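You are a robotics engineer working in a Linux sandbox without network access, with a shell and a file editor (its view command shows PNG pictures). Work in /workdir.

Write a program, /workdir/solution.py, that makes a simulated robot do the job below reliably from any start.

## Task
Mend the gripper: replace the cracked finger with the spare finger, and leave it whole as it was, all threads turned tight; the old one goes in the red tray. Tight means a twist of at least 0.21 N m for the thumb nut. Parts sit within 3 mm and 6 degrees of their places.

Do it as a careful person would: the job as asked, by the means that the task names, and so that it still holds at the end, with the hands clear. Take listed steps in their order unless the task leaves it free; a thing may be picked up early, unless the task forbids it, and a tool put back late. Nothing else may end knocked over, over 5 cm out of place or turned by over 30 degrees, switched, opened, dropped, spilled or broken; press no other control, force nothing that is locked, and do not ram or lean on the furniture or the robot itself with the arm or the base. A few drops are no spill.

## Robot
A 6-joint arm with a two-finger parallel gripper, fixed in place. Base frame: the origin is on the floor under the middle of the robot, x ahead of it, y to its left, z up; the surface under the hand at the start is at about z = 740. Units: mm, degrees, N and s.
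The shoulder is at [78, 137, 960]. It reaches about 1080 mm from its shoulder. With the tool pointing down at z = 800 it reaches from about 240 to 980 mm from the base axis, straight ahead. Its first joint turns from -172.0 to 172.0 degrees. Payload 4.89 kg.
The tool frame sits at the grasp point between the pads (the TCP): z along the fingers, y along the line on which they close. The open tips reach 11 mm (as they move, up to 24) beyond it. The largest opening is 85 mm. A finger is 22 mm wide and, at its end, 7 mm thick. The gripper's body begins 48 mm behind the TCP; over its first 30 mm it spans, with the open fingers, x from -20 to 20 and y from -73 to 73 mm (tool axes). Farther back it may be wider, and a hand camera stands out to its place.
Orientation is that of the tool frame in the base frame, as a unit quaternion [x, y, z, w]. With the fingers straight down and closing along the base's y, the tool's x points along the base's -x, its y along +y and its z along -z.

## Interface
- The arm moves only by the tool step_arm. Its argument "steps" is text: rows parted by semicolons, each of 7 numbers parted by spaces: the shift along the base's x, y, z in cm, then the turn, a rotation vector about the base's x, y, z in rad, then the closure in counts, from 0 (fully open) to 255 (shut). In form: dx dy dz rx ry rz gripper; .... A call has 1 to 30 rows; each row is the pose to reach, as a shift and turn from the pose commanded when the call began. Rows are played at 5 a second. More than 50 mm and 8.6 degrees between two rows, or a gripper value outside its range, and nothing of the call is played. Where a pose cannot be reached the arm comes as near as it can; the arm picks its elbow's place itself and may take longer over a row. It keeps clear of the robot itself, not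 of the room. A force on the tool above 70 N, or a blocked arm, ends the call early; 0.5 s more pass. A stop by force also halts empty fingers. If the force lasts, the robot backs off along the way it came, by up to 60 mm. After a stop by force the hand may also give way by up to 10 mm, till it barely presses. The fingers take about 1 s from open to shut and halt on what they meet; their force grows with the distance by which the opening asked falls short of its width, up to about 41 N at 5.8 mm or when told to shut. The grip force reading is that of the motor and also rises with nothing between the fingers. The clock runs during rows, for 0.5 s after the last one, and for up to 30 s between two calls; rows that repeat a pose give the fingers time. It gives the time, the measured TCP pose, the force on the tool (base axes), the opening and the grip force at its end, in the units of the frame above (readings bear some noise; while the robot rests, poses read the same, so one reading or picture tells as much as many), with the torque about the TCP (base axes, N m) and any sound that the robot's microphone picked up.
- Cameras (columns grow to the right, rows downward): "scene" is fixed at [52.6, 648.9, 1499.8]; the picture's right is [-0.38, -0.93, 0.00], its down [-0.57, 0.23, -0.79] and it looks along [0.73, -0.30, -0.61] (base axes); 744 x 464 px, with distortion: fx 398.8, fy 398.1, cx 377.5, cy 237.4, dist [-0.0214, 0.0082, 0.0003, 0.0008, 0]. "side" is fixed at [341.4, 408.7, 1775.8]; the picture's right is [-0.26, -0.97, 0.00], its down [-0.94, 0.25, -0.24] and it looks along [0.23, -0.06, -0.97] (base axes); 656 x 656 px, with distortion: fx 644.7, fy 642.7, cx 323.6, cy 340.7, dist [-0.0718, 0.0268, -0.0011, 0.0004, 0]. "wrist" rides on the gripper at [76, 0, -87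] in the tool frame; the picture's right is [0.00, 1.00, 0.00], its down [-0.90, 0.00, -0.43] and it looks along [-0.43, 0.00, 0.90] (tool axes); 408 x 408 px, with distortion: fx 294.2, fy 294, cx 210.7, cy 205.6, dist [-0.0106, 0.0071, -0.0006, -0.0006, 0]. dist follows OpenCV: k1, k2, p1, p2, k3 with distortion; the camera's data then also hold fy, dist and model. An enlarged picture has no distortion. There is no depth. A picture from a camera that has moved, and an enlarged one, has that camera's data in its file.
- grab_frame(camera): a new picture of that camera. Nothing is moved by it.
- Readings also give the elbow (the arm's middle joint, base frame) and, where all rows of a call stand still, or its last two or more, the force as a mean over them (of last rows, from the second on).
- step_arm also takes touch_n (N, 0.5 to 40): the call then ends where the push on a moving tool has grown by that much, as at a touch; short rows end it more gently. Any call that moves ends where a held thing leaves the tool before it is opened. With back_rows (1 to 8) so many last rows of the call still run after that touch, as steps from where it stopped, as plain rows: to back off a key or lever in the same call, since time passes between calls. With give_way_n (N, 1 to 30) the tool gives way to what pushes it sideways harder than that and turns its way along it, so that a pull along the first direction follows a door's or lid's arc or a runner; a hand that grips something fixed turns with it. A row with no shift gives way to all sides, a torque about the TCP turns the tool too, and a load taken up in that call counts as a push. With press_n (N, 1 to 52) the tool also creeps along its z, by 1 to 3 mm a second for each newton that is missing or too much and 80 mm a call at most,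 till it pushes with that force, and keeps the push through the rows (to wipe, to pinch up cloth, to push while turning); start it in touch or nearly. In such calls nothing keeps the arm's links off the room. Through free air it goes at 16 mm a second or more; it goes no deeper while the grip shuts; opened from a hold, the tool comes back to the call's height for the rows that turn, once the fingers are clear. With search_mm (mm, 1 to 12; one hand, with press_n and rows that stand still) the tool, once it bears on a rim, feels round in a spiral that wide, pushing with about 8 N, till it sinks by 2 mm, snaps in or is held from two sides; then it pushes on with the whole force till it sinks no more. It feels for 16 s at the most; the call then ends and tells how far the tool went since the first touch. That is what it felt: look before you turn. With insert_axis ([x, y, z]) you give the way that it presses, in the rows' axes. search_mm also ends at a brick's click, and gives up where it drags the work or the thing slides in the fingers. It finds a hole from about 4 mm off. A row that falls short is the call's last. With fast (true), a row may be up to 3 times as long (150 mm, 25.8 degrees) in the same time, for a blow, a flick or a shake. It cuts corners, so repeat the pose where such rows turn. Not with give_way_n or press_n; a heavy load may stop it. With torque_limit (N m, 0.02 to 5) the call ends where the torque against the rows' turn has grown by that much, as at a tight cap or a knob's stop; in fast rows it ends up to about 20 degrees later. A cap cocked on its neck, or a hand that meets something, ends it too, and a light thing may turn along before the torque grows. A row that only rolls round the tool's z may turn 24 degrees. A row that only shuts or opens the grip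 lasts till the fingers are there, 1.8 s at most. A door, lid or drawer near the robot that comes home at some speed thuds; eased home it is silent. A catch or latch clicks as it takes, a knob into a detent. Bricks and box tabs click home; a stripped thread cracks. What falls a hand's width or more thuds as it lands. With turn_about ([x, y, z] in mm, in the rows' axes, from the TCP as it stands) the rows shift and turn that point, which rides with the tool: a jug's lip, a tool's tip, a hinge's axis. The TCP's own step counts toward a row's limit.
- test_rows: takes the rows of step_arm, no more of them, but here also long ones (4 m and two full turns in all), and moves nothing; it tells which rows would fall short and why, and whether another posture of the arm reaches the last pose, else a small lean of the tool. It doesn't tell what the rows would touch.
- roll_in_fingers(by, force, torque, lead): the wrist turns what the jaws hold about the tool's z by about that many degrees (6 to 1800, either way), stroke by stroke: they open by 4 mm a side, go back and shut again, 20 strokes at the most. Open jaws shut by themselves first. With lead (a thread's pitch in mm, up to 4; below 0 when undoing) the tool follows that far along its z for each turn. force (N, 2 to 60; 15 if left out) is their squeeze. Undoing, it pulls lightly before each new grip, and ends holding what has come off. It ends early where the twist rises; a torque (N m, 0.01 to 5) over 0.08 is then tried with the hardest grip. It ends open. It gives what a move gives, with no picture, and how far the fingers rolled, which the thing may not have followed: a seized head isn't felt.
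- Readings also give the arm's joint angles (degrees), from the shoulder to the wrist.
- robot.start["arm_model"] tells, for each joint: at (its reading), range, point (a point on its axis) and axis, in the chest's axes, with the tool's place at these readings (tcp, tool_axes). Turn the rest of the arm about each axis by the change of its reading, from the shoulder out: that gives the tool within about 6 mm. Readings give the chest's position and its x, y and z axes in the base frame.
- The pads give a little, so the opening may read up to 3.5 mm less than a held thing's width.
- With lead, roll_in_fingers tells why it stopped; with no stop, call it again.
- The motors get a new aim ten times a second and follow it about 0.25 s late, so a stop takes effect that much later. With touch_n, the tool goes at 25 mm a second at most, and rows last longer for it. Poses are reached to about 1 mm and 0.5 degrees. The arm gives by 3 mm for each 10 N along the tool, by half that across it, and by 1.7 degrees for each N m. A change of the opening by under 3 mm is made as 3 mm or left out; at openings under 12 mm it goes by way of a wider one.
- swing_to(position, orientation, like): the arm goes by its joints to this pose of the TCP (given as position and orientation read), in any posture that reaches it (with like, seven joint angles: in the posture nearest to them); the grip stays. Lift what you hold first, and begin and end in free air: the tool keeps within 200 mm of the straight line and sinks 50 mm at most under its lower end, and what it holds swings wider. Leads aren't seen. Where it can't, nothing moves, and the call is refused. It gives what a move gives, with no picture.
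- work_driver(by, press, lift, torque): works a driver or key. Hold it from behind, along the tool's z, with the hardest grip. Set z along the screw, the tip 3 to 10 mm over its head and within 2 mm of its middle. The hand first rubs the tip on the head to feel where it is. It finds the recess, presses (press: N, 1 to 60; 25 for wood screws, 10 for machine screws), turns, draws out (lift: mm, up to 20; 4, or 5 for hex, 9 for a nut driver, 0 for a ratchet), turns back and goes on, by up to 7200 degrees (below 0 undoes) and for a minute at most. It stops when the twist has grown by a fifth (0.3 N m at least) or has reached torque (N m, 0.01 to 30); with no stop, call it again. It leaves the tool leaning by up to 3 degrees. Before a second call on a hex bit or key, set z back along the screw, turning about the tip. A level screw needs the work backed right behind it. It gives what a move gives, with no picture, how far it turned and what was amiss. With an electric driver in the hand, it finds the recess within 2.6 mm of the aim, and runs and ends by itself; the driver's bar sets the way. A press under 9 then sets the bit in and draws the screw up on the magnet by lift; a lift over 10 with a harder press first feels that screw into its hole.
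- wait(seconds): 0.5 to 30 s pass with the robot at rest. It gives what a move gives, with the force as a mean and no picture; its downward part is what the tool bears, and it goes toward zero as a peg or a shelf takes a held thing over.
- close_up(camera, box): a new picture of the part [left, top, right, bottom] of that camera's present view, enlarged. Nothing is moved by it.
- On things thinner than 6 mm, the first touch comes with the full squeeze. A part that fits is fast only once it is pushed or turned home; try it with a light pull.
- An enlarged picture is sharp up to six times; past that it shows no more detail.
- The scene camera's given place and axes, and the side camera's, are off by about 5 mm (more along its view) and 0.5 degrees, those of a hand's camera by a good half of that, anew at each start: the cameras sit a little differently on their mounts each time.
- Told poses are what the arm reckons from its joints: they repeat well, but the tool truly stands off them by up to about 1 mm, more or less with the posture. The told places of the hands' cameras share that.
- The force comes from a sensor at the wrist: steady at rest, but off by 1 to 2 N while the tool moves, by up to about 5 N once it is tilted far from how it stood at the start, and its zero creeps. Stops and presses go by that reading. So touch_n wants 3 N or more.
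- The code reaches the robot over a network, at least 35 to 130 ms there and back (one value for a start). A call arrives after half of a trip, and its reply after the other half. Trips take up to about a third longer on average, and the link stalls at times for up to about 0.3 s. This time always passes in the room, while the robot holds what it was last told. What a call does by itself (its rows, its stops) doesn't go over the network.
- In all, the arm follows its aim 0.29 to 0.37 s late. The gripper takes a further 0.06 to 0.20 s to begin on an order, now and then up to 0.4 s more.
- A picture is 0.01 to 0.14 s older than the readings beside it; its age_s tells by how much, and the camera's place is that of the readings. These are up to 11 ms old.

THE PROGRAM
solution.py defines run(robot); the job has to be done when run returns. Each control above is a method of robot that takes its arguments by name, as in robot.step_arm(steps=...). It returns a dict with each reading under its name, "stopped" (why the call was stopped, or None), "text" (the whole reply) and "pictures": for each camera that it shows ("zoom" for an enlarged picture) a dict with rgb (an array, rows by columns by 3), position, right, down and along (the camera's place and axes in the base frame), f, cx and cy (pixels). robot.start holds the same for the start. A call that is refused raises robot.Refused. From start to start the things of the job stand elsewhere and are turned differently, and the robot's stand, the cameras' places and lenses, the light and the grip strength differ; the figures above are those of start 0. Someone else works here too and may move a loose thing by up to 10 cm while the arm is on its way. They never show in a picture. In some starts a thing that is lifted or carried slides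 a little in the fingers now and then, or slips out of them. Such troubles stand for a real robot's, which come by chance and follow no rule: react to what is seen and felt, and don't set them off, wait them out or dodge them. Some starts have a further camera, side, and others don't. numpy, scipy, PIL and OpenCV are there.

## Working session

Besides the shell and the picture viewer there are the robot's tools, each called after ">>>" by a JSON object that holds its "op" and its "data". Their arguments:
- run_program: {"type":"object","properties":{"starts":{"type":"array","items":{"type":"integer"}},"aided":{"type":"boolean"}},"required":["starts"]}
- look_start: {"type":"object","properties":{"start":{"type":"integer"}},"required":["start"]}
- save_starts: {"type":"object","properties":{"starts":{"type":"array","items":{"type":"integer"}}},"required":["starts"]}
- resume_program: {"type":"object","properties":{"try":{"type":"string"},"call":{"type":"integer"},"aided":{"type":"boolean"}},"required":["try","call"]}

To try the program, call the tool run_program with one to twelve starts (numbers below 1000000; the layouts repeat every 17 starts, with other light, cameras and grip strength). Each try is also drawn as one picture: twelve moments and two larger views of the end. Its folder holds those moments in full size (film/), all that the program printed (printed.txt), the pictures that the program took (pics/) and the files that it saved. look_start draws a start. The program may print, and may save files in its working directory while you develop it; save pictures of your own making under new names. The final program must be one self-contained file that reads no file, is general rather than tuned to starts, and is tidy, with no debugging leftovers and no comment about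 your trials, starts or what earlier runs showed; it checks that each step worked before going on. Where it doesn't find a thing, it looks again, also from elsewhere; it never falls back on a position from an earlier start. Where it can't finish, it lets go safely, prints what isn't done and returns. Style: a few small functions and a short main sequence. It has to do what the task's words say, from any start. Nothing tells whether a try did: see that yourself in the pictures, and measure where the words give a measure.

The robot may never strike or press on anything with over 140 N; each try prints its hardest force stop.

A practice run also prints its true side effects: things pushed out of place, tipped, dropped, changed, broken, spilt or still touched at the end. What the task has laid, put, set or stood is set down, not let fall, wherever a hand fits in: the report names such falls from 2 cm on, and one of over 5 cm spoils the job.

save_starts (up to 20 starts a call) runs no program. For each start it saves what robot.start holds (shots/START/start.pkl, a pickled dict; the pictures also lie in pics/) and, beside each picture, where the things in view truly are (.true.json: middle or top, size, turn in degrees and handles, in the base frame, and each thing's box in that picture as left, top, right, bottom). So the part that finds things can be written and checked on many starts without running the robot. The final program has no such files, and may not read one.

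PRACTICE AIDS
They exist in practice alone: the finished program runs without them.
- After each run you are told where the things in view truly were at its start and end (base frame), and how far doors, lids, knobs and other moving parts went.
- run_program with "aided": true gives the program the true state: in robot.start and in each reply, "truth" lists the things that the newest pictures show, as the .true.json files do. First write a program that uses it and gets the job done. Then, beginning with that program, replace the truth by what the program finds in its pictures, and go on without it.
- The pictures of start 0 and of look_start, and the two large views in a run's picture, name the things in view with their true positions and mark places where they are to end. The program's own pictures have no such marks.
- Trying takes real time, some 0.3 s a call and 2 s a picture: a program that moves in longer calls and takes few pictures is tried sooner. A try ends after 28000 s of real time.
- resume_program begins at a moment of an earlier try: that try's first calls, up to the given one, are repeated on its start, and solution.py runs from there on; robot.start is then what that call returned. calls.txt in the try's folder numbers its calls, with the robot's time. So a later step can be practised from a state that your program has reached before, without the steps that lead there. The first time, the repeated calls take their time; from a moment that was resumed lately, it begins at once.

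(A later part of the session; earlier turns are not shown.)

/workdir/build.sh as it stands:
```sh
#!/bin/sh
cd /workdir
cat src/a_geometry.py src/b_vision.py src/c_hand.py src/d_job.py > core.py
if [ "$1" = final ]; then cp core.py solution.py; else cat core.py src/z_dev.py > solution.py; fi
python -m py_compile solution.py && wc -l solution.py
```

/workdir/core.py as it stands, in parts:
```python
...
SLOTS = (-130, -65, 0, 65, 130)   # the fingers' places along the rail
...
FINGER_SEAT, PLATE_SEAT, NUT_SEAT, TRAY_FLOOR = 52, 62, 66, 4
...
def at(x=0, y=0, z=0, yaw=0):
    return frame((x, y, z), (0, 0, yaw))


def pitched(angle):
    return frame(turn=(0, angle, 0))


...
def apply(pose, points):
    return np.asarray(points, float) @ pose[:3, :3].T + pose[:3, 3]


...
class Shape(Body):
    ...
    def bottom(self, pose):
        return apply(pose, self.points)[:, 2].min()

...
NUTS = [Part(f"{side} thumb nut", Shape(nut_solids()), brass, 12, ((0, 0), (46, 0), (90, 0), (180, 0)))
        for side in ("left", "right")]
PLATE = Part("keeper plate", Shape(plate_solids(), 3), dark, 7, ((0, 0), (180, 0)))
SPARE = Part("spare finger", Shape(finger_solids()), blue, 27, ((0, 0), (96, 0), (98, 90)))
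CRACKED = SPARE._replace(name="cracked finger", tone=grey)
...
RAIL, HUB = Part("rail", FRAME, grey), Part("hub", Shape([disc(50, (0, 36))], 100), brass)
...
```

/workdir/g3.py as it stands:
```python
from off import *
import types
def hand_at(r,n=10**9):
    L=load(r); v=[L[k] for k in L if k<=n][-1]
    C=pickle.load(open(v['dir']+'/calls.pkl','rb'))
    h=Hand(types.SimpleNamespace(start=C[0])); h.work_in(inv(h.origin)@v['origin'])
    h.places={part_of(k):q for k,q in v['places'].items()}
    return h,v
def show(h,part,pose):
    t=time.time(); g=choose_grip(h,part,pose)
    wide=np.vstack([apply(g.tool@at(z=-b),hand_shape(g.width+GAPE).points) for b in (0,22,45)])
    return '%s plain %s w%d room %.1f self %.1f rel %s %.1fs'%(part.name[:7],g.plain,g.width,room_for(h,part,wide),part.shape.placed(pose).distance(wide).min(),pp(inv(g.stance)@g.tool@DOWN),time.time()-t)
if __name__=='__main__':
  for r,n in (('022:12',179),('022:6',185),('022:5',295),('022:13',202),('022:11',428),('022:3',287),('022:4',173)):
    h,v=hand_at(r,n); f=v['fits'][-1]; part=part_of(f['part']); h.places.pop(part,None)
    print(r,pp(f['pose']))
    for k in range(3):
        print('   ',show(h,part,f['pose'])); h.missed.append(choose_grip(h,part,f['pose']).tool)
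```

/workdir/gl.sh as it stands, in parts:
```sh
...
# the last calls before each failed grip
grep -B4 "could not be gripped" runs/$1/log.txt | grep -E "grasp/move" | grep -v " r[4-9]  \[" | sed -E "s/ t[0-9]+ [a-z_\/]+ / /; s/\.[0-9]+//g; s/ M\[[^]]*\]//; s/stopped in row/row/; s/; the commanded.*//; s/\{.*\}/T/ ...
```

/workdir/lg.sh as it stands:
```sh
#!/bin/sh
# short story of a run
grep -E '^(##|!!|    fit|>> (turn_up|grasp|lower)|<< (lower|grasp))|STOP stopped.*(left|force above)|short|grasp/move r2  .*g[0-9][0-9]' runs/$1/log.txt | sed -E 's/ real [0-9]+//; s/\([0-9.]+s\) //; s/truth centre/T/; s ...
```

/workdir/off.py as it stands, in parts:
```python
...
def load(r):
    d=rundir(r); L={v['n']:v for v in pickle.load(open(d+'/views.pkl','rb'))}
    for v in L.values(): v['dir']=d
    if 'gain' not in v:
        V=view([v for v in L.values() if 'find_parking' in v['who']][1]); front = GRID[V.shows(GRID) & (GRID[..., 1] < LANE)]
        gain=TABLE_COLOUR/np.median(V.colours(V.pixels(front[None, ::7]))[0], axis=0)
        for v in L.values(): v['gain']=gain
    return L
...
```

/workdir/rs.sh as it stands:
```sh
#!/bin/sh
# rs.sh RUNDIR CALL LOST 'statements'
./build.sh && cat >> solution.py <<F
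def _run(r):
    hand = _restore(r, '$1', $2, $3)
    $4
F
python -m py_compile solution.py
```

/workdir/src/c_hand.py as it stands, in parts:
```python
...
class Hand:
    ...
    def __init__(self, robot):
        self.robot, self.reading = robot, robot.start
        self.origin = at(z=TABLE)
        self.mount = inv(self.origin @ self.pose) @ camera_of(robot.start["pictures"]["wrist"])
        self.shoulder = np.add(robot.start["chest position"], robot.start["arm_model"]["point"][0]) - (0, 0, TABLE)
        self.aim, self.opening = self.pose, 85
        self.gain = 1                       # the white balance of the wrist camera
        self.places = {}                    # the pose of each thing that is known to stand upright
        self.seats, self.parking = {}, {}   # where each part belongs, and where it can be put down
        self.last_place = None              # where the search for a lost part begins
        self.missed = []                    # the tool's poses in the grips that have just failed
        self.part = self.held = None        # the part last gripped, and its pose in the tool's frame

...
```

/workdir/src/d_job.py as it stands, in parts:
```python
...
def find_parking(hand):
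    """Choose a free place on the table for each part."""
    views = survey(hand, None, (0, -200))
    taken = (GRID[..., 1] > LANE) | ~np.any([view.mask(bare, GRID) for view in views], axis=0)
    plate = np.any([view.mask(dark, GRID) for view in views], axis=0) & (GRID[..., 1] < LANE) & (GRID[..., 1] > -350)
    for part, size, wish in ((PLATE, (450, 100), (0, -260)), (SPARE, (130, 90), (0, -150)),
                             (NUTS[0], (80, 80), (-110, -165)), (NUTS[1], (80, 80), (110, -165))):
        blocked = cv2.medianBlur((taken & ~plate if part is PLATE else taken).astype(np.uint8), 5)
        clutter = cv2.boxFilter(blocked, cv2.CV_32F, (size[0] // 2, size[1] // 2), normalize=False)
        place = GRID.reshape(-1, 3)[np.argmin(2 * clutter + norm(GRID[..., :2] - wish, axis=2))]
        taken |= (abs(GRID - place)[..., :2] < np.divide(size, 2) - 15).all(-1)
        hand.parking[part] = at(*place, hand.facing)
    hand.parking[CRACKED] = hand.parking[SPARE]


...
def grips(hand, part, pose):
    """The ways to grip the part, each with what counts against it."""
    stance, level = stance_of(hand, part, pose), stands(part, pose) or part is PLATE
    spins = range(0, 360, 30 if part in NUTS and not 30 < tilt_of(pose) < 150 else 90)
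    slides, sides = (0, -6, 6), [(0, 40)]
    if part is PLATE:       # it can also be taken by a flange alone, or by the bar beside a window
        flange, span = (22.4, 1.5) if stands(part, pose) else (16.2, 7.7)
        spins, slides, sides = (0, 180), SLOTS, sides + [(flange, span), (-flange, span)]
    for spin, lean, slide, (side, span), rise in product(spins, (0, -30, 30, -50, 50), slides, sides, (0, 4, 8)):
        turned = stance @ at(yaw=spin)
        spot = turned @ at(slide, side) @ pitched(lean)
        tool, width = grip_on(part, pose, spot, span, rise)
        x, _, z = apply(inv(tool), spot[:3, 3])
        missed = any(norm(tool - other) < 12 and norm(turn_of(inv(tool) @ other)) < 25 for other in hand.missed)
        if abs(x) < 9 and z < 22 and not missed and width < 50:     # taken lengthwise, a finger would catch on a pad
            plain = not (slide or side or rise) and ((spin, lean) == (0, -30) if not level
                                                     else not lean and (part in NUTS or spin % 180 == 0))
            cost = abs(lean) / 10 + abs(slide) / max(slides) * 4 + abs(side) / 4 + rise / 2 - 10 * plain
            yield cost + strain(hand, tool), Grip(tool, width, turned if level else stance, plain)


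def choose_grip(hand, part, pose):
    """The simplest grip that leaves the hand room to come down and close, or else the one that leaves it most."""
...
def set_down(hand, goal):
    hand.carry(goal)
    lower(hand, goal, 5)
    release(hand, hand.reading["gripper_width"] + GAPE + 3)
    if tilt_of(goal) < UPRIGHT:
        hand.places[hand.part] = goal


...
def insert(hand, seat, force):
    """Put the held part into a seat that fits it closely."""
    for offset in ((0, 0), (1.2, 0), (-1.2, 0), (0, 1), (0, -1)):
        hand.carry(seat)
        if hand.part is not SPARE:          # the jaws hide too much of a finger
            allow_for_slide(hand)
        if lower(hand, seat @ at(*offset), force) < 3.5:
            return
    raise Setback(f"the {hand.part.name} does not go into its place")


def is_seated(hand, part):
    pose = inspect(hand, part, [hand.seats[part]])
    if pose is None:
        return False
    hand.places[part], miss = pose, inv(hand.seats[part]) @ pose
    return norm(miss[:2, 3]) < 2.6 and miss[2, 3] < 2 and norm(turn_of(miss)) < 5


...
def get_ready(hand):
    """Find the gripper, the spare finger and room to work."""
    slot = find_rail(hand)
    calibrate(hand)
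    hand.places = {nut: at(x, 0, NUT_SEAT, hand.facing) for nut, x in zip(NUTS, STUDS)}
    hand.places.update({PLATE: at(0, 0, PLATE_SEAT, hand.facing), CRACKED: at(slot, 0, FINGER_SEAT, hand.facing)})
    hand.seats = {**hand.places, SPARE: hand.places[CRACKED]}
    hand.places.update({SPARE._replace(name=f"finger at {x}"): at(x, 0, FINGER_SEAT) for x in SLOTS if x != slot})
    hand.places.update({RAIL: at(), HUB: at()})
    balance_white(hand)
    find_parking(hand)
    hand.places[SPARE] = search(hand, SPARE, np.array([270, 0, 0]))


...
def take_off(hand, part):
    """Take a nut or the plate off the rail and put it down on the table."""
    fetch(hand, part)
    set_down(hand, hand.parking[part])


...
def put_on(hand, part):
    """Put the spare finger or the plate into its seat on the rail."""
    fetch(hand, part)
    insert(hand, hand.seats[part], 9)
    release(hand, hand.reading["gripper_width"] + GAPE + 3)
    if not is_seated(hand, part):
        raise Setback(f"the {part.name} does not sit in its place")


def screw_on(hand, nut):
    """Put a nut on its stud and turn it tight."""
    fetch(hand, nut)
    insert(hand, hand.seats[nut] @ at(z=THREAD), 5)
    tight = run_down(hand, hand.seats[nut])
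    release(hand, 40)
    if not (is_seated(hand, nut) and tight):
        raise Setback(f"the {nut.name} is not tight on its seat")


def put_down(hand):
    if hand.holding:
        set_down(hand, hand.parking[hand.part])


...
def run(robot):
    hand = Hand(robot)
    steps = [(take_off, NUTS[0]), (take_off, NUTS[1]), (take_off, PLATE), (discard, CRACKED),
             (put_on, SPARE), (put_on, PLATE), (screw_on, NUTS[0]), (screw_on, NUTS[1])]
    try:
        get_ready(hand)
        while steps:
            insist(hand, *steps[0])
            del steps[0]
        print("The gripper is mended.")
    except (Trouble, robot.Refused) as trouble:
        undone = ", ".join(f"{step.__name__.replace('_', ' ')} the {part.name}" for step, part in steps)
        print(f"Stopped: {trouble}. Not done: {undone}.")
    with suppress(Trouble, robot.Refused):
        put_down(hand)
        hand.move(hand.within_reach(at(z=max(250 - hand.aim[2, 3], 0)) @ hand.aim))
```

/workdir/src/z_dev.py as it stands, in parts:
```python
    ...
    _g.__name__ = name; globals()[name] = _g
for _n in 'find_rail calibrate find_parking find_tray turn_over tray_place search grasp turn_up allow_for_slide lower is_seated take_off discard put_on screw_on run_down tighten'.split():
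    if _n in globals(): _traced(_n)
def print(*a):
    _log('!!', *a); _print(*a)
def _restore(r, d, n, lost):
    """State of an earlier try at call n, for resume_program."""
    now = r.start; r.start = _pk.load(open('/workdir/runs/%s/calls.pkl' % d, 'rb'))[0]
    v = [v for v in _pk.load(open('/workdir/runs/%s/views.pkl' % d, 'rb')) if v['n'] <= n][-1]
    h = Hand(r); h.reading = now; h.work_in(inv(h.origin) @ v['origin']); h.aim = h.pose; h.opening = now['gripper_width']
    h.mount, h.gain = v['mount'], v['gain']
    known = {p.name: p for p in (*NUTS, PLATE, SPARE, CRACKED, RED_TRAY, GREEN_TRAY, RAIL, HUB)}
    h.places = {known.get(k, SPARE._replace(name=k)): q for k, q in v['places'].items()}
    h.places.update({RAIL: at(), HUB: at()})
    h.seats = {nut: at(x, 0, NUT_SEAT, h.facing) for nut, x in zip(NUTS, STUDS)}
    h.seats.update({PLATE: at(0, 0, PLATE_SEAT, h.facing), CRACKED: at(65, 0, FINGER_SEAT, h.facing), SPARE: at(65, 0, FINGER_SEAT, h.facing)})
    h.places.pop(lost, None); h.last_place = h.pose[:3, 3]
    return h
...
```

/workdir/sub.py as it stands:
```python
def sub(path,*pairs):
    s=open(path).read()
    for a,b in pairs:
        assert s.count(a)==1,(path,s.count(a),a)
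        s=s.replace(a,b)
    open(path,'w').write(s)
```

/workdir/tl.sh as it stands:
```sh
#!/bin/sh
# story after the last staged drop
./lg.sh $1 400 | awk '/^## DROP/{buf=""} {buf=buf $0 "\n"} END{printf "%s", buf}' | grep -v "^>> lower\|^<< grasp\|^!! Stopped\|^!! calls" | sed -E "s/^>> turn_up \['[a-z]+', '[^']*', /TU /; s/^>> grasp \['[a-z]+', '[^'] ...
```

>>> {"op": "run_program", "data": {"starts": [12,6,13,11,3,7,9,10], "aided": true}}

```text
start 12: the program ran to its end; ended at 1651 s after 671 calls; force stops 0; side effects: none; picture: runs/024_start12/film.png
truly, at the start (base frame, mm): blue finger middle [740.0, 480.0, 820.0], turned -90.0 degrees; blue finger middle [740.0, 415.0, 820.0], turned -90.0 degrees; blue finger middle [740.0, 350.0, 820.0], turned -90.0 degrees; spare finger middle [675.0, 125.0, 772.0], turned -52.0 degrees; blue finger middle [740.0, 220.0, 820.0], turned -90.0 degrees; keeper plate middle [740.0, 350.0, 809.0], turned -90.0 degrees; thumb nut middle [740.0, 528.0, 815.0], turned -90.0 degrees; thumb nut middle [740.0, 172.0, 815.0], turned -90.0 degrees; cracked finger middle [740.0, 285.0, 820.0], turned -90.0 degrees; red tray top [663.0, 571.0, 744.0], turned 88.0 degrees; green tray middle [675.0, 125.0, 750.0], turned -52.0 degrees
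truly, at the end (base frame, mm): blue finger middle [663.0, 454.0, 750.0], turned -50.0 degrees; blue finger middle [740.0, 415.0, 820.0], turned -90.0 degrees; blue finger middle [740.0, 350.0, 820.0], turned -90.0 degrees; spare finger middle [740.0, 285.0, 820.0], turned -90.0 degrees; blue finger middle [733.0, 220.0, 822.0], turned -90.0 degrees; keeper plate middle [480.0, 349.0, 747.0], turned -90.0 degrees; thumb nut middle [570.0, 530.0, 749.0], turned -129.0 degrees; thumb nut middle [573.0, 240.0, 749.0], turned -68.0 degrees; cracked finger middle [663.0, 571.0, 772.0], turned 88.0 degrees; red tray top [663.0, 572.0, 744.0], turned 88.0 degrees; red tray middle [663.0, 572.0, 750.0], turned 88.0 degrees; green tray middle [675.0, 125.0, 750.0], turned -52.0 degrees
Setback: the left thumb nut did not get to its place.
Setback: the right thumb nut did not get to its place.
Setback: the keeper plate did not get to its place.
Setback: the cracked finger did not get to its place.
Setback: the spare finger did not get to its place.
Setback: the spare finger did not get to its place.
Setback: the keeper plate did not get to its place.
Setback: the keeper plate does not go into its place.
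Setback: the keeper plate does not go into its place.
Setback: the keeper plate does not go into its place.
Setback: the keeper plate does not go into its place.
Setback: the keeper plate does not go into its place.
Stopped: it went wrong too often. Not done: put on the keeper plate, screw on the left thumb nut, screw on the right thumb nut.
calls 671 sim 1650.7 real 1690

start 6: the program ran to its end; ended at 947 s after 380 calls; force stops 0; side effects: none; picture: runs/024_start6/film.png
truly, at the start (base frame, mm): blue finger middle [640.0, 530.0, 820.0], turned -90.0 degrees; blue finger middle [640.0, 465.0, 820.0], turned -90.0 degrees; blue finger middle [640.0, 400.0, 820.0], turned -90.0 degrees; spare finger middle [539.0, 232.0, 772.0], turned -111.0 degrees; blue finger middle [640.0, 270.0, 820.0], turned -90.0 degrees; keeper plate middle [640.0, 400.0, 809.0], turned -90.0 degrees; thumb nut middle [640.0, 578.0, 815.0], turned -90.0 degrees; thumb nut middle [640.0, 222.0, 815.0], turned -90.0 degrees; cracked finger middle [640.0, 335.0, 820.0], turned -90.0 degrees; red tray top [663.0, 656.0, 744.0], turned 75.0 degrees
truly, at the end (base frame, mm): blue finger middle [640.0, 530.0, 820.0], turned -90.0 degrees; blue finger middle [640.0, 465.0, 820.0], turned -90.0 degrees; blue finger middle [640.0, 400.0, 820.0], turned -90.0 degrees; spare finger middle [539.0, 232.0, 772.0], turned -111.0 degrees; blue finger middle [640.0, 270.0, 820.0], turned -90.0 degrees; keeper plate middle [640.0, 400.0, 809.0], turned -90.0 degrees; thumb nut middle [478.0, 401.0, 749.0], turned 126.0 degrees; thumb nut middle [640.0, 222.0, 815.0], turned -90.0 degrees; cracked finger middle [640.0, 335.0, 820.0], turned -90.0 degrees; red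 tray top [663.0, 656.0, 744.0], turned 75.0 degrees; green tray middle [539.0, 232.0, 750.0], turned -111.0 degrees; red tray middle [663.0, 656.0, 750.0], turned 75.0 degrees; leaflet middle [879.0, 425.0, 873.0], turned -94.0 degrees
Setback: the left thumb nut did not get to its place.
Setback: the left thumb nut could not be gripped.
Stopped: the left thumb nut does not stand up. Not done: take off the left thumb nut, take off the right thumb nut, take off the keeper plate, discard the cracked finger, put on the spare finger, put on the keeper plate, screw on the left thumb nut, screw on the right thumb nut.
calls 380 sim 947.4 real 956

start 13: the program ran to its end; ended at 377 s after 142 calls; force stops 0; side effects: none; picture: runs/024_start13/film.png
truly, at the start (base frame, mm): blue finger middle [380.0, -640.0, 820.0], turned 180.0 degrees; blue finger middle [315.0, -640.0, 820.0], turned 180.0 degrees; blue finger middle [250.0, -640.0, 820.0], turned 180.0 degrees; spare finger middle [48.0, -515.0, 772.0], turned -149.0 degrees; blue finger middle [120.0, -640.0, 820.0], turned 180.0 degrees; keeper plate middle [250.0, -640.0, 809.0], turned 180.0 degrees; thumb nut middle [428.0, -640.0, 815.0], turned -180.0 degrees; thumb nut middle [72.0, -640.0, 815.0], turned -180.0 degrees; cracked finger middle [185.0, -640.0, 820.0], turned 180.0 degrees; red tray top [464.0, -625.0, 744.0], turned 144.0 degrees
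truly, at the end (base frame, mm): blue finger middle [380.0, -640.0, 820.0], turned 180.0 degrees; blue finger middle [315.0, -640.0, 820.0], turned 180.0 degrees; blue finger middle [250.0, -640.0, 820.0], turned 180.0 degrees; spare finger middle [48.0, -515.0, 772.0], turned -149.0 degrees; blue finger middle [120.0, -640.0, 820.0], turned 180.0 degrees; keeper plate middle [250.0, -640.0, 809.0], turned -180.0 degrees; thumb nut middle [410.0, -630.0, 758.0], turned -106.0 degrees; thumb nut middle [72.0, -640.0, 815.0], turned -180.0 degrees; cracked finger middle [185.0, -640.0, 820.0], turned 180.0 degrees; red tray top [452.0, -619.0, 744.0], turned 147.0 degrees; green tray middle [48.0, -515.0, 750.0], turned -149.0 degrees
Setback: the left thumb nut did not get to its place.
Stopped: the left thumb nut was not found. Not done: take off the left thumb nut, take off the right thumb nut, take off the keeper plate, discard the cracked finger, put on the spare finger, put on the keeper plate, screw on the left thumb nut, screw on the right thumb nut.
calls 142 sim 377.0 real 375

start 11: the program ran to its end; ended at 1631 s after 663 calls; force stops 0; side effects: none; picture: runs/024_start11/film.png
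truly, at the start (base frame, mm): blue finger middle [640.0, 380.0, 820.0], turned -90.0 degrees; blue finger middle [640.0, 315.0, 820.0], turned -90.0 degrees; blue finger middle [640.0, 250.0, 820.0], turned -90.0 degrees; spare finger middle [770.0, -58.0, 772.0], turned -61.0 degrees; blue finger middle [640.0, 120.0, 820.0], turned -90.0 degrees; keeper plate middle [640.0, 250.0, 809.0], turned -90.0 degrees; thumb nut middle [640.0, 428.0, 815.0], turned -90.0 degrees; thumb nut middle [640.0, 72.0, 815.0], turned -90.0 degrees; cracked finger middle [640.0, 185.0, 820.0], turned -90.0 degrees; red tray top [602.0, 467.0, 744.0], turned 67.0 degrees; leaflet middle [858.0, 322.0, 873.0], turned -91.0 degrees; green tray middle [770.0, -58.0, 750.0], turned -61.0 degrees; red tray middle [602.0, 467.0, 750.0], turned 67.0 degrees
truly, at the end (base frame, mm): blue finger middle [640.0, 380.0, 820.0], turned -90.0 degrees; blue finger middle [640.0, 315.0, 820.0], turned -90.0 degrees; blue finger middle [640.0, 250.0, 820.0], turned -90.0 degrees; spare finger middle [770.0, -58.0, 772.0], turned -61.0 degrees; blue finger middle [640.0, 120.0, 820.0], turned -90.0 degrees; keeper plate middle [640.0, 250.0, 809.0], turned -90.0 degrees; thumb nut middle [456.0, 339.0, 749.0], turned -47.0 degrees; thumb nut middle [490.0, 251.0, 749.0], turned 67.0 degrees; cracked finger middle [640.0, 185.0, 820.0], turned -90.0 degrees; red tray top [602.0, 467.0, 744.0], turned 67.0 degrees; red tray middle [602.0, 467.0, 750.0], turned 67.0 degrees; leaflet middle [858.0, 322.0, 873.0], turned -91.0 degrees
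Setback: the left thumb nut did not get to its place.
Setback: the right thumb nut did not get to its place.
Setback: the right thumb nut did not get to its place.
Setback: the right thumb nut did not get to its place.
Stopped: the right thumb nut does not stand up. Not done: take off the right thumb nut, take off the keeper plate, discard the cracked finger, put on the spare finger, put on the keeper plate, screw on the left thumb nut, screw on the right thumb nut.
calls 663 sim 1630.7 real 1567

start 3: the program ran to its end; ended at 1097 s after 412 calls; force stops 0; side effects: none; picture: runs/024_start3/film.png
truly, at the start (base frame, mm): blue finger middle [640.0, 580.0, 820.0], turned -90.0 degrees; blue finger middle [640.0, 515.0, 820.0], turned -90.0 degrees; blue finger middle [640.0, 450.0, 820.0], turned -90.0 degrees; spare finger middle [569.0, 235.0, 772.0], turned -98.0 degrees; blue finger middle [640.0, 320.0, 820.0], turned -90.0 degrees; keeper plate middle [640.0, 450.0, 809.0], turned -90.0 degrees; thumb nut middle [640.0, 628.0, 815.0], turned -90.0 degrees; thumb nut middle [640.0, 272.0, 815.0], turned -90.0 degrees; cracked finger middle [640.0, 385.0, 820.0], turned -90.0 degrees; red tray top [610.0, 722.0, 744.0], turned 87.0 degrees; green tray middle [569.0, 235.0, 750.0], turned -98.0 degrees
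truly, at the end (base frame, mm): blue finger middle [640.0, 580.0, 820.0], turned -90.0 degrees; blue finger middle [640.0, 515.0, 820.0], turned -90.0 degrees; blue finger middle [640.0, 450.0, 820.0], turned -90.0 degrees; spare finger middle [640.0, 385.0, 820.0], turned -90.0 degrees; blue finger middle [640.0, 320.0, 820.0], turned -90.0 degrees; keeper plate middle [640.0, 450.0, 809.0], turned -90.0 degrees; thumb nut middle [468.0, 559.0, 749.0], turned -83.0 degrees; thumb nut middle [474.0, 349.0, 749.0], turned -23.0 degrees; cracked finger middle [570.0, 691.0, 772.0], turned -91.0 degrees; red tray top [610.0, 722.0, 744.0], turned 86.0 degrees; leaflet middle [857.0, 457.0, 873.0], turned -96.0 degrees; green tray middle [569.0, 235.0, 750.0], turned -98.0 degrees; red tray middle [610.0, 722.0, 750.0], turned 86.0 degrees
Setback: the left thumb nut did not get to its place.
Setback: the right thumb nut did not get to its place.
Setback: the keeper plate did not get to its place.
Setback: the cracked finger did not get to its place.
Setback: the spare finger did not get to its place.
Setback: the keeper plate did not get to its place.
The gripper is mended.
calls 412 sim 1097.2 real 1146

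start 7: the program ran to its end; ended at 1205 s after 440 calls; force stops 0; side effects: none; picture: runs/024_start7/film.png
truly, at the start (base frame, mm): blue finger middle [690.0, 580.0, 820.0], turned -90.0 degrees; blue finger middle [690.0, 515.0, 820.0], turned -90.0 degrees; blue finger middle [690.0, 450.0, 820.0], turned -90.0 degrees; spare finger middle [737.0, 142.0, 772.0], turned -119.0 degrees; blue finger middle [690.0, 320.0, 820.0], turned -90.0 degrees; keeper plate middle [690.0, 450.0, 809.0], turned -90.0 degrees; thumb nut middle [690.0, 628.0, 815.0], turned -90.0 degrees; thumb nut middle [690.0, 272.0, 815.0], turned -90.0 degrees; cracked finger middle [690.0, 385.0, 820.0], turned -90.0 degrees; red tray top [587.0, 605.0, 744.0], turned -38.0 degrees; red tray middle [587.0, 605.0, 750.0], turned -38.0 degrees
truly, at the end (base frame, mm): blue finger middle [690.0, 580.0, 820.0], turned -90.0 degrees; blue finger middle [690.0, 515.0, 820.0], turned -90.0 degrees; blue finger middle [690.0, 450.0, 820.0], turned -90.0 degrees; spare finger middle [690.0, 385.0, 820.0], turned 90.0 degrees; blue finger middle [690.0, 320.0, 820.0], turned -90.0 degrees; keeper plate middle [690.0, 450.0, 809.0], turned -90.0 degrees; thumb nut middle [506.0, 537.0, 749.0], turned -113.0 degrees; thumb nut middle [506.0, 339.0, 749.0], turned -41.0 degrees; cracked finger middle [588.0, 605.0, 772.0], turned -98.0 degrees; red tray top [587.0, 605.0, 744.0], turned -38.0 degrees; leaflet middle [948.0, 490.0, 873.0], turned -90.0 degrees; red tray middle [587.0, 605.0, 750.0], turned -38.0 degrees; green tray middle [737.0, 142.0, 750.0], turned -119.0 degrees
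Setback: the left thumb nut did not get to its place.
Setback: the right thumb nut did not get to its place.
Setback: the right thumb nut could not be gripped.
Setback: the keeper plate did not get to its place.
Setback: the cracked finger did not get to its place.
Setback: the spare finger did not get to its place.
Setback: the keeper plate did not get to its place.
The gripper is mended.
calls 440 sim 1204.9 real 1231

start 9: the program ran to its end; ended at 1181 s after 442 calls; force stops 0; side effects: none; picture: runs/024_start9/film.png
truly, at the start (base frame, mm): blue finger middle [740.0, 480.0, 820.0], turned -90.0 degrees; blue finger middle [740.0, 415.0, 820.0], turned -90.0 degrees; blue finger middle [740.0, 350.0, 820.0], turned -90.0 degrees; spare finger middle [632.0, 45.0, 772.0], turned -84.0 degrees; blue finger middle [740.0, 220.0, 820.0], turned -90.0 degrees; keeper plate middle [740.0, 350.0, 809.0], turned -90.0 degrees; thumb nut middle [740.0, 528.0, 815.0], turned -90.0 degrees; thumb nut middle [740.0, 172.0, 815.0], turned -90.0 degrees; cracked finger middle [740.0, 285.0, 820.0], turned -90.0 degrees; red tray top [752.0, 564.0, 744.0], turned 124.0 degrees; green tray middle [632.0, 45.0, 750.0], turned -84.0 degrees
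truly, at the end (base frame, mm): blue finger middle [740.0, 480.0, 820.0], turned -90.0 degrees; blue finger middle [740.0, 415.0, 820.0], turned -90.0 degrees; blue finger middle [740.0, 350.0, 820.0], turned -90.0 degrees; spare finger middle [740.0, 285.0, 820.0], turned -90.0 degrees; blue finger middle [740.0, 220.0, 820.0], turned -90.0 degrees; keeper plate middle [740.0, 351.0, 809.0], turned -90.0 degrees; thumb nut middle [575.0, 522.0, 749.0], turned -53.0 degrees; thumb nut middle [574.0, 241.0, 749.0], turned -158.0 degrees; cracked finger middle [751.0, 584.0, 772.0], turned 94.0 degrees; red tray top [753.0, 565.0, 744.0], turned 124.0 degrees; leaflet middle [1020.0, 329.0, 873.0], turned -90.0 degrees; red tray middle [753.0, 565.0, 750.0], turned 124.0 degrees; green tray middle [632.0, 45.0, 750.0], turned -84.0 degrees
Setback: the left thumb nut did not get to its place.
Setback: the right thumb nut did not get to its place.
Setback: the keeper plate did not get to its place.
Setback: the cracked finger did not get to its place.
Setback: the spare finger did not get to its place.
Setback: the keeper plate did not get to its place.
The gripper is mended.
calls 442 sim 1180.9 real 1207

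start 10: the program ran to its end; ended at 1188 s after 463 calls; force stops 0; side effects: none; picture: runs/024_start10/film.png
truly, at the start (base frame, mm): blue finger middle [690.0, 430.0, 820.0], turned -90.0 degrees; blue finger middle [690.0, 365.0, 820.0], turned -90.0 degrees; blue finger middle [690.0, 300.0, 820.0], turned -90.0 degrees; spare finger middle [665.0, 7.0, 772.0], turned -126.0 degrees; blue finger middle [690.0, 170.0, 820.0], turned -90.0 degrees; keeper plate middle [690.0, 300.0, 809.0], turned -90.0 degrees; thumb nut middle [690.0, 478.0, 815.0], turned -90.0 degrees; thumb nut middle [690.0, 122.0, 815.0], turned -90.0 degrees; cracked finger middle [690.0, 235.0, 820.0], turned -90.0 degrees; red tray top [678.0, 525.0, 744.0], turned 37.0 degrees; green tray middle [665.0, 7.0, 750.0], turned -126.0 degrees; leaflet middle [898.0, 239.0, 873.0], turned -84.0 degrees
truly, at the end (base frame, mm): blue finger middle [690.0, 430.0, 820.0], turned -90.0 degrees; blue finger middle [690.0, 365.0, 820.0], turned -90.0 degrees; blue finger middle [690.0, 300.0, 820.0], turned -90.0 degrees; spare finger middle [665.0, 7.0, 772.0], turned -126.0 degrees; blue finger middle [690.0, 170.0, 820.0], turned -90.0 degrees; keeper plate middle [690.0, 300.0, 809.0], turned -90.0 degrees; thumb nut middle [548.0, 300.0, 749.0], turned -158.0 degrees; thumb nut middle [690.0, 122.0, 815.0], turned -90.0 degrees; cracked finger middle [690.0, 235.0, 820.0], turned -90.0 degrees; red tray top [676.0, 523.0, 744.0], turned 36.0 degrees; red tray middle [676.0, 523.0, 750.0], turned 36.0 degrees; leaflet middle [898.0, 239.0, 873.0], turned -84.0 degrees; green tray middle [665.0, 7.0, 750.0], turned -126.0 degrees
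Setback: the left thumb nut did not get to its place.
Setback: the left thumb nut could not be gripped.
Setback: the left thumb nut could not be gripped.
Stopped: the left thumb nut does not stand up. Not done: take off the left thumb nut, take off the right thumb nut, take off the keeper plate, discard the cracked finger, put on the spare finger, put on the keeper plate, screw on the left thumb nut, screw on the right thumb nut.
calls 463 sim 1188.4 real 1190
```

```bash
cd /workdir && for s in 6 10 11; do echo == $s; ./tl.sh 024_start$s 200 170 | grep "^##\|^TU\|fit\|^!!" | head -12; done
```

```text
== 6
## DROP nut [-178 -42 91 yaw -124 zx 0 zy -0]
!! Setback: the nut did not get to its place.
 fit nut [-334 -196 18 yaw 7 zx 0 zy 0] tilt 180  T [-334 -196 9. ] yaw -147 tilt 180 z [ 0. 18.]
TU 'plain False w30 [-334 -196 26 yaw 180 zx 0 zy 0]']
 fit nut [-0 -150 18 yaw -81 zx 0 zy 0] tilt 180  T [ -0 -150 9. ] yaw -147 tilt 180 z [ 0. 18.]
TU 'plain False w30 [-0 -150 26 yaw 180 zx 0 zy 0]']
 fit nut [-0 -150 17 yaw -177 zx 0 zy -0] tilt 180  
TU 'plain False w30 [-0 -150 26 yaw 180 zx 0 zy 0]']
 fit nut [0 -150 18 yaw -78 zx 0 zy -0] tilt 179  
TU 'plain False w30 [0 -150 26 yaw 180 zx 0 zy 0]']
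!! Setback: the nut could not be gripped.
 fit nut [45 -102 17 yaw -66 zx -0 zy -0] tilt 180  T [ 45 -102 9. ] yaw -142 tilt 180 z [ 0. 18.]
== 10
## DROP nut [-178 -42 91 yaw -124 zx 0 zy -0]
!! Setback: the nut did not get to its place.
 fit nut [-215 -58 22 yaw 0 zx 0 zy 0] tilt 180  T [-215 -59 13. ] yaw -84 tilt 180 z [ 4. 22.]
TU 'plain False w30 [-212 -63 30 yaw 120 zx 0 zy 0]']
!! Setback: the nut could not be gripped.
 fit nut [-215 -58 22 yaw -2 zx 0 zy 0] tilt 180  T [-215 -59 13. ] yaw -84 tilt 180 z [ 4. 22.]
TU 'plain False w30 [-215 -52 30 yaw -90 zx 0 zy 0]']
 fit nut [-0 -150 18 yaw -119 zx -0 zy 0] tilt 180 [0 0 0 ] 
TU 'plain False w30 [-0 -150 26 yaw 180 zx 0 zy 0]']
 fit nut [-0 -150 18 yaw -138 zx -0 zy 0] tilt 180  
TU 'plain False w30 [-0 -150 26 yaw 180 zx 0 zy 0]']
 fit nut [0 -149 18 yaw -91 zx 0 zy 0] tilt 180  T [ 0 -150 9. ] yaw -83 tilt 180 z [ 0. 18.]
== 11
## DROP nut [178 -42 91 yaw -124 zx -0 zy 0]
!! Setback: the nut did not get to its place.
 fit nut [233 -30 19 yaw -177 zx 0 zy 0] tilt 180  T [233 -29 9. ] yaw 137 tilt 180 z [ 0. 18.]
TU 'plain False w30 [233 -30 27 yaw 180 zx 0 zy 0]']
 fit nut [-0 -150 19 yaw -87 zx 0 zy -0] tilt 180  
TU 'plain False w30 [-0 -150 27 yaw 180 zx 0 zy 0]']
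 fit nut [0 -150 18 yaw -80 zx 0 zy 0] tilt 180  
TU 'plain False w30 [0 -150 26 yaw 180 zx 0 zy 0]']
 fit nut [0 -151 18 yaw -88 zx 0 zy 0] tilt 180  
TU 'plain False w30 [0 -151 26 yaw 180 zx 0 zy 0]']
 fit nut [0 -149 18 yaw -88 zx 0 zy 0] tilt 180  T [ 0 -148 9. ] yaw 142 tilt 180 z [ 0. 18.]
TU 'plain False w30 [0 -149 27 yaw 180 zx 0 zy 0]']
```

```bash
cd /workdir && sed -i 's/and z < 22 and not missed/and z < 25 and not missed/' src/d_job.py && ./build.sh && cat > g6.py <<'E'
from g3 import *
for r in ('23:5','23:13','23:8'):
    h,v=hand_at(r,120); h.places={p:q for p,q in h.places.items() if p.name in('rail','hub','left thumb nut')}; h.places[NUTS[0]]=at(-110,-165)
    for part in (NUTS[1],SPARE,PLATE):
        out=[]
        for pitch,spin in part.rests:
            for yaw in (0,180):
                pose=at(0,-260 if part is PLATE else -150,0,h.facing)@pitched(-pitch)@at(z=-part.middle,yaw=spin+yaw); pose=at(z=-part.shape.bottom(pose))@pose
                g=choose_grip(h,part,pose); out.append((pitch,g.plain,g.width))
        print(part.name,out)
E
python g6.py; for s in 6 10 7; do grep -B7 "could not be gripped" runs/024_start$s/log.txt | grep -v "grasp/align\|^>> " | sed -E 's/ real [0-9]+//; s/; the commanded.*//; s/ M\[[^]]*\]//' | cut -c1-170; done
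```

```text
1200 solution.py
right thumb nut [(0, True, 30), (0, True, 30), (46, True, 30), (46, True, 30), (90, True, 30), (90, True, 30), (180, True, 30), (180, True, 30)]
spare finger [(0, True, 14), (0, True, 14), (96, True, 14), (96, True, 14), (98, True, 34), (98, True, 34)]
keeper plate [(0, True, 48), (0, True, 48), (180, True, 48), (180, True, 48)]
right thumb nut [(0, True, 30), (0, True, 30), (46, True, 30), (46, True, 30), (90, True, 30), (90, True, 30), (180, True, 30), (180, True, 30)]
spare finger [(0, True, 14), (0, True, 14), (96, True, 14), (96, True, 14), (98, True, 34), (98, True, 34)]
keeper plate [(0, True, 48), (0, True, 48), (180, True, 48), (180, True, 48)]
right thumb nut [(0, True, 30), (0, True, 30), (46, True, 30), (46, True, 30), (90, True, 30), (90, True, 30), (180, True, 30), (180, True, 30)]
spare finger [(0, True, 14), (0, True, 14), (96, True, 14), (96, True, 14), (98, True, 34), (98, True, 34)]
keeper plate [(0, True, 48), (0, True, 48), (180, True, 48), (180, True, 48)]
177 t480 turn_up/grasp/move r1  [1.72 -151.75 150.10 | yaw 179.80 zx 0.16 zy -0.32] F[-0.4, 0.1, -0.6] w42.8 g0  
178 t482 grasp/travel/move r7  [0.32 -150.35 71.70 | yaw 179.80 zx 0.08 zy -0.24] F[-0.4, 0.4, -0.4] w42.8 g0  
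181 t487 turn_up/grasp/move r9 {'touch_n': 8} [0.82 -151.05 26.80 | yaw -179.63 zx -0.00 zy 0.32] F[-1.3, 0.1, 0.4] w42.8 g0  
182 t489 turn_up/grasp/move r2  [0.82 -151.05 26.70 | yaw -179.63 zx -0.00 zy 0.32] F[-1.3, 0.3, 0.3] w20.0 g0  
183 t491 turn_up/grasp/move r6  [0.82 -150.85 72.00 | yaw -179.63 zx -0.00 zy 0.32] F[-0.6, 0.6, -0.6] w42.8 g0  
!! Setback: the left thumb nut could not be gripped.
96 t294 turn_up/grasp/move r1  [-215.80 -58.84 150.50 | yaw -179.87 zx 0.16 zy 0.00] F[-0.3, -0.2, -0.3] w42.2 g0  
97 t298 grasp/travel/move r14  [-212.40 -64.04 76.20 | yaw 120.10 zx -0.11 zy -0.03] F[-0.1, -0.4, 0.1] w42.2 g0  
100 t303 turn_up/grasp/move r10 {'touch_n': 8} [-213.90 -63.94 36.40 | yaw 120.10 zx -0.00 zy 0.00] F[0.2, 0.1, 1.0] w42.2 g0 STOP stopped in row 10: the force on the too
101 t305 turn_up/grasp/move r6  [-213.60 -64.24 81.60 | yaw 120.10 zx -0.11 zy -0.03] F[0.0, -0.3, -0.6] w42.2 g0  
!! Setback: the left thumb nut could not be gripped.
--
259 t700 turn_up/grasp/move r1  [-2.24 -149.84 149.90 | yaw -179.87 zx 0.00 zy -0.16] F[0.4, 0.0, -0.2] w42.9 g0  
260 t702 grasp/travel/move r7  [0.16 -149.54 71.60 | yaw -179.87 zx 0.00 zy -0.16] F[0.0, 0.2, -0.5] w42.9 g0  
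263 t707 turn_up/grasp/move r10 {'touch_n': 8} [0.36 -149.74 26.50 | yaw -179.87 zx 0.08 zy 0.57] F[0.6, 0.2, -0.2] w42.9 g0  
264 t709 turn_up/grasp/move r2  [0.36 -149.74 26.40 | yaw -179.87 zx 0.08 zy 0.57] F[0.6, 0.1, -0.2] w20.1 g0  
265 t712 turn_up/grasp/move r6  [0.26 -149.94 70.80 | yaw -179.87 zx 0.08 zy 0.57] F[0.7, 0.0, -0.8] w42.9 g0  
!! Setback: the left thumb nut could not be gripped.
185 t586 fetch/grasp/move r1  [141.96 -124.25 150.30 | yaw -179.87 zx -0.00 zy 0.16] F[0.1, -0.4, -0.2] w42.5 g0  
186 t588 grasp/travel/move r8  [140.96 -125.35 71.80 | yaw -170.13 zx -0.09 zy 0.07] F[0.0, -0.3, -0.1] w42.5 g0  
189 t593 fetch/grasp/move r9 {'touch_n': 8} [139.66 -125.15 25.80 | yaw -170.63 zx 0.11 zy -0.40] F[0.2, -0.1, 0.4] w42.5 g0  
190 t595 fetch/grasp/move r2  [139.66 -125.15 25.80 | yaw -170.63 zx 0.11 zy -0.40] F[0.0, -0.3, 0.2] w19.6 g0  
191 t597 fetch/grasp/move r6  [139.56 -125.85 71.30 | yaw -170.63 zx 0.04 zy -0.48] F[0.1, 0.3, -0.3] w42.5 g0  
!! Setback: the right thumb nut could not be gripped.
```

```bash
cd /workdir && grep -H "held thing left" runs/*/log.txt | sed -E 's/runs.//; s/.log.txt//; s/ F\[.*STOP stopped in//; s/: the held.*//; s/\.[0-9]+//g; s/ zx[^]]*//' | cut -c1-140; ls runs | wc -l; ./tl.sh 024_start12 7 150; ./tl.sh 024_start13 4
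```

```text
012_start1:158 t429 carry/travel/move r14  [-0 -137 148 | yaw 0] row 8
012_start3:174 t443 carry/travel/move r13  [-168 -75 151 | yaw -179] row 8
014_start1:171 t504 insert/carry/move r24  [-0 -178 55 | yaw -0] row 8
015_start11:93 t324 set_down/carry/move r19  [172 -74 77 | yaw -128] row 11
015_start7:142 t453 insert/carry/move r4  [65 0 110 | yaw -179] row 4
016_start7:142 t453 insert/carry/move r4  [65 0 110 | yaw -179] row 4
017_start14:291 t764 insert/carry/move r25  [0 -201 51 | yaw -179] row 6
017_start15:160 t472 set_down/carry/move r26  [0 -69 114 | yaw -179] row 11
022_start5:264 t726 set_down/carry/move r14  [55 -66 92 | yaw -179] row 5
023_start15:71 t220 set_down/carry/move r20  [-110 -119 55 | yaw -179] row 20
023_start16:71 t216 set_down/carry/move r20  [-178 -37 123 | yaw -123] row 6
023_start16:233 t661 insert/carry/move r13  [-183 -84 60 | yaw -179] row 5
024_start11:465 t1184 turn_up/carry/move r3  [76 -149 54 | yaw 179] row 3
024_start12:317 t879 set_down/carry/move r21  [26 -89 64 | yaw 179] row 12
024_start3:368 t997 insert/carry/move r25  [1 -184 55 | yaw -179] row 7
74
## DROP plate [-0 -214 31 yaw -179 zx -0 zy 0]
!! Setback: the plate did not get to its place.
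 fit plate [-1 -212 -1 yaw 179 zx -0 zy 0] tilt 1  T [ -0 -212 7. ] yaw -1 tilt 0 z [ 0. 14.]
G '[-1 -211 22 yaw -0 zx 0 zy -0]', '']
452 t1195 fetch/grasp/move r2 [-2 -211 22 yaw 179 zx -0 zy 1] w48 g36 
 fit plate [0 0 121 yaw 179 zx 0 zy 0] tilt 0 [0] T [ 0 -0 129. ] yaw 0 tilt 1 z [121. 138.]
<< lower 35
## DROP nut [-178 -42 91 yaw -124 zx 0 zy 0]
!! Setback: the nut did not get to its place.
 fit nut None tilt -1 [0. 0. 0.] T [-160 -10 18. ] yaw 74 tilt 90 z [-2. 37.]
133 t367 look_round/travel/move r16 [276 -53 270 yaw 99 zx 0 zy -0] w84 g0 ["out of reach, approached as far as the arm can: row 3
```

```bash
cd /workdir && ./lg.sh 024_start12 400 | awk '/DROP plate/{n++} n==1' | head -12 | sed -E "s/\.[0-9]//g; s/ \| / /g" | cut -c1-170; awk '/DROP keeper/{n++} n==1' runs/024_start12/log.txt | grep "move" | grep -v "look_round\|survey" | head -14 | sed -E 's/; the commanded.*//; s/\.[0-9]+ / /g' | cut -c1-190
```

```text
## DROP plate [0 -15 121 yaw 180 zx -0 zy 0]
!! Setback: the plate did not get to its place.
 fit plate [2 -139 19 yaw -0 zx -0 zy -4] tilt 5 [0 0 0] T [ 2 -140 27. ] yaw -1 tilt 5 z [18. 36.]
>> grasp ['plate', '[2 -139 19 yaw 179 zx -0 zy -4]', '[2 -141 43 yaw -0 zx 0 zy 4]', '']
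208 t587 fetch/grasp/move r2 [2 -141 44 yaw 179 zx -0 zy -4] w48 g34 
<< grasp [-0 0 24 yaw 0 zx -0 zy -0]
>> lower ['[0 -260 0 yaw 180 zx 0 zy 0]', '']
<< lower -0
>> grasp ['finger', '[65 0 52 yaw 180 zx 0 zy 0]', '[65 0 90 yaw -0 zx 0 zy 0]', '']
227 t633 fetch/grasp/move r2 [65 -0 90 yaw 179 zx -0 zy -0] w14 g31 
<< grasp [0 -0 38 yaw 0 zx -0 zy -0]
## DROP finger [65 -42 73 yaw 180 zx -0 zy -0]
178 t519 set_down/carry/move r8  [0 -45 145 | yaw 179 zx -0 zy -0.16] F[0.2, -0.3, 0.6] M[0.03, 0.04, 0.0] w55 g0  
179 t520 set_down/carry/move r1  [0 -45 145 | yaw 179 zx -0 zy 0.00] F[0.3, -0.3, 0.8] M[0.03, 0.05, 0.0] w37 g0  
203 t579 fetch/grasp/move r1  [-5 -141 150 | yaw 179 zx 0 zy -0.00] F[-0.1, -0.6, 0.9] M[0.06, -0.02, 0.0] w59 g0  
204 t581 grasp/travel/move r6  [2 -145 89 | yaw 179 zx -0 zy -4.70] F[0.1, -0.4, 1.1] M[0.02, 0.04, 0.01] w59 g0  
205 t582 grasp/align/move r2  [3 -144 88 | yaw 179 zx -0 zy -4.70] F[-0.6, -0.3, 1.0] M[0.02, -0.08, 0.02] w59 g0  
206 t583 grasp/align/move r2  [2 -145 88 | yaw 179 zx -0 zy -4.78] F[-0.1, -0.1, 1.1] M[-0.02, -0.01, 0.01] w59 g0  
207 t585 fetch/grasp/move r9 {'touch_n': 8} [2 -141 43 | yaw 179 zx -0 zy -4.70] F[-0.1, -0.3, 1.0] M[0.03, -0.01, 0.01] w59 g0  
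208 t587 fetch/grasp/move r2  [2 -141 44 | yaw 179 zx -0 zy -4.70] F[-0.2, -0.5, 1.4] M[0.06, 0.0, -0.04] w48 g34  
209 t590 set_down/carry/move r9  [-0 -259 53 | yaw 179 zx -0 zy 0.08] F[0.9, -0.6, -1.8] M[0.08, 0.14, 0.02] w48 g35  
210 t592 lower/align/move r2  [0 -258 53 | yaw 179 zx 0 zy 0.08] F[0.2, -0.4, -1.7] M[0.04, 0.03, 0.01] w48 g34  
211 t592 lower/align/move r2  [-0 -259 52 | yaw 179 zx -0 zy 0.08] F[0.2, -0.6, -1.9] M[0.07, 0.03, 0.02] w48 g35  
212 t596 set_down/lower/move r15 {'touch_n': 5} [-0 -259 24 | yaw 179 zx 0 zy -0.08] F[0.7, -0.3, 1.1] M[0.05, 0.12, 0.05] w48 g34 STOP stopped in row 14: the force on the tool changed by as
213 t598 set_down/release/move r6  [-0 -260 69 | yaw 179 zx 0 zy -0.08] F[0.3, -0.3, 0.2] M[0.02, 0.04, 0.02] w63 g0  
222 t623 fetch/grasp/move r1  [-159 -76 269 | yaw -179 zx 0 zy 0.24] F[-0.2, 0.0, 1.1] M[-0.01, -0.03, 0.02] w27 g0  
```

```bash
cd /workdir && cat > e16.py <<'E'
from off import *
L=load(sys.argv[1]); last=None
for n,v in L.items():
    B=[(apply(inv(v['origin']),t['centre']).round(),t['tilt']) for t in v['truth'] or [] if t['name']=='blue finger']
    odd=[b for b in B if abs(b[0][1])>3 or abs(b[0][2]-80)>2 or b[1]>2]
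    if n>25 and str(odd)!=last and odd: print(n,v['who'],odd); last=str(odd)
E
python e16.py 24:12 | head -5; grep -n "DROP" runs/024_start12/log.txt | cut -c1-80;  grep -A1 "DROP" runs/024_start12/log.txt | grep move | cut -c1-10 | tr '\n' ' '
```

```text
183 survey/look_round/look [(array([130.,  -7.,  82.]), 21)]
459 allow_for_slide/close_look/look [(array([130.,  -7.,  82.]), 20)]
464 allow_for_slide/close_look/look [(array([130.,  -7.,  82.]), 19)]
474 allow_for_slide/close_look/look [(array([130.,  -7.,  82.]), 18)]
511 allow_for_slide/close_look/look [(array([130.,  -7.,  82.]), 17)]
86:## DROP left thumb nut [-123.60 -146.80 31.05 | yaw -168.80 zx 0.00 zy 0.00]
167:## DROP right thumb nut [178.00 -0.00 109.05 | yaw -124.00 zx -0.00 zy -0.00
229:## DROP keeper plate [0.00 -15.29 121.00 | yaw 180.00 zx -0.00 zy 0.00]
301:## DROP cracked finger [65.00 -42.00 73.00 | yaw 180.00 zx -0.00 zy -0.00]
423:## DROP spare finger [65.00 -0.00 73.00 | yaw 180.00 zx -0.00 zy 0.00]
573:## DROP keeper plate [-0.60 -214.05 31.00 | yaw -179.99 zx -0.00 zy 0.00]
71 t216 se 134 t415 s 178 t519 s 228 t639 s 315 t872 i 422 t1127  
```

```bash
cd /workdir && cat > ed4.py <<'E'
from sub import sub
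sub('src/c_hand.py',('self.last_place = None              #','self.last_place = np.zeros(3)       #'))
sub('src/d_job.py',
('''    hand.parking[CRACKED] = hand.parking[SPARE]
''',''),
('''        if hand.part is not SPARE:          # the jaws''','''        if hand.part.tone is not blue:      # the jaws'''),
('''def is_seated(hand, part):
    pose =''','''def is_seated(hand, part):
    hand.places.pop(part, None)
    pose ='''),
('''    hand.places.update({PLATE: at(0, 0, PLATE_SEAT, hand.facing), CRACKED: at(slot, 0, FINGER_SEAT, hand.facing)})
    hand.seats = {**hand.places, SPARE: hand.places[CRACKED]}
    hand.places.update({SPARE._replace(name=f"finger at {x}"): at(x, 0, FINGER_SEAT) for x in SLOTS if x != slot})
    hand.places.update({RAIL: at(), HUB: at()})
''','''    for number, x in enumerate(SLOTS, 1):
        finger = CRACKED if x == slot else SPARE._replace(name=f"finger no. {number}")
        hand.places[finger] = at(x, 0, FINGER_SEAT, hand.facing)
    hand.places.update({PLATE: at(0, 0, PLATE_SEAT, hand.facing), RAIL: at(), HUB: at()})
    hand.seats = {**hand.places, SPARE: hand.places[CRACKED]}
'''),
('''    """Put the spare finger or the plate into its seat on the rail."""
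''','''    """Put a finger or the plate into its seat on the rail."""
'''),
('''def screw_on(hand, nut):''','''def refit(hand, plate):
    """See that all five fingers sit in the rail, and put the plate back over them."""
    if plate not in hand.places or hand.places[plate][2, 3] > FINGER_SEAT:
        take_off(hand, plate)
    for finger in hand.seats:
        if finger.tone is blue and not is_seated(hand, finger):
            put_on(hand, finger)
    put_on(hand, plate)


def screw_on(hand, nut):'''),
('set_down(hand, hand.parking[hand.part])','set_down(hand, hand.parking.get(hand.part, hand.parking[SPARE]))'),
('(put_on, PLATE), (screw_on','(refit, PLATE), (screw_on'))
sub('src/z_dev.py',("discard put_on screw_on","discard put_on refit screw_on"))
E
python ed4.py && ./build.sh && python smoke.py 2>&1 | tail -3 | cut -c1-700; grep -n "DROP keeper" -A3 runs/024_start12/log.txt | head -4 | cut -c1-60;  grep -n ">> put_on \['keeper" -B3 runs/024_start12/log.txt | head -4 | cut -c1-100
```

```text
1211 solution.py
344
>> search ['spare finger', ''] real 4;>> take_off ['left thumb nut'] real 5;>> take_off ['right thumb nut'] real 7;>> take_off ['keeper plate'] real 9;>> discard ['cracked finger'] real 11;>> tray_place ['[-230.00 0.00 0.00 | yaw;>> put_on ['spare finger'] real 25;>> put_on ['keeper plate'] real 31;>> screw_on ['left thumb nut'] real 35;>> tighten ['[-178.00 0.00 100.80 | yaw ;>> screw_on ['right thumb nut'] real 39;>> tighten ['[178.00 0.00 100.80 | yaw 1;The gripper is mended.
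calls 226 sim 0.0 real 42
229:## DROP keeper plate [0.00 -15.29 121.00 | yaw 180.00 zx
230-178 t519 set_down/carry/move r8  [0.42 -45.93 145.40 | y
231-179 t520 set_down/carry/move r1  [0.52 -45.83 145.60 | y
232-!! Setback: the keeper plate did not get to its place.
557-    fit spare finger [65.04 -0.58 52.17 | yaw 179.92 zx -0.09 zy 0.02] tilt 0 agree [0.86 0.9  0
558-<< is_seated True
559-<< put_on None
560:>> put_on ['keeper plate'] real 1138
```

```bash
cd /workdir && python - <<'E'
from sub import sub
sub('src/z_dev.py',("    h.places.pop(lost, None)","    h.seats.update({p: at(round(q[0, 3] / 65) * 65, 0, FINGER_SEAT, h.facing) for p, q in h.places.items() if p.name.startswith('finger')})\n    h.places.pop(lost, None)"))
E
sed -n 555,556p runs/024_start12/log.txt | cut -c1-80; ./rs.sh 024_start12 $(sed -n 556p runs/024_start12/log.txt | cut -d' ' -f1) None 'hand.places[SPARE] = hand.seats[SPARE]; find_parking(hand); insist(hand, refit, PLATE)'; tail -3 solution.py; grep -n "^41[0-5]" runs/024_start12/calls.txt | cut -c1-100
```

```text
411 t1107 look_round/travel/move r9  [65.17 0.03 149.90 | yaw -179.94 zx -0.00 z
412 close_up look_round/close_look/look
1212 solution.py
def _run(r):
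    hand = _restore(r, '024_start12', 412, None)
    hand.places[SPARE] = hand.seats[SPARE]; find_parking(hand); insist(hand, refit, PLATE)
410:410 1104.7 s close_up
411:411 1107.2 s step_arm
412:412 1107.2 s close_up
413:413 1109.2 s step_arm
414:414 1112.9 s step_arm
415:415 1113.0 s grab_frame
```

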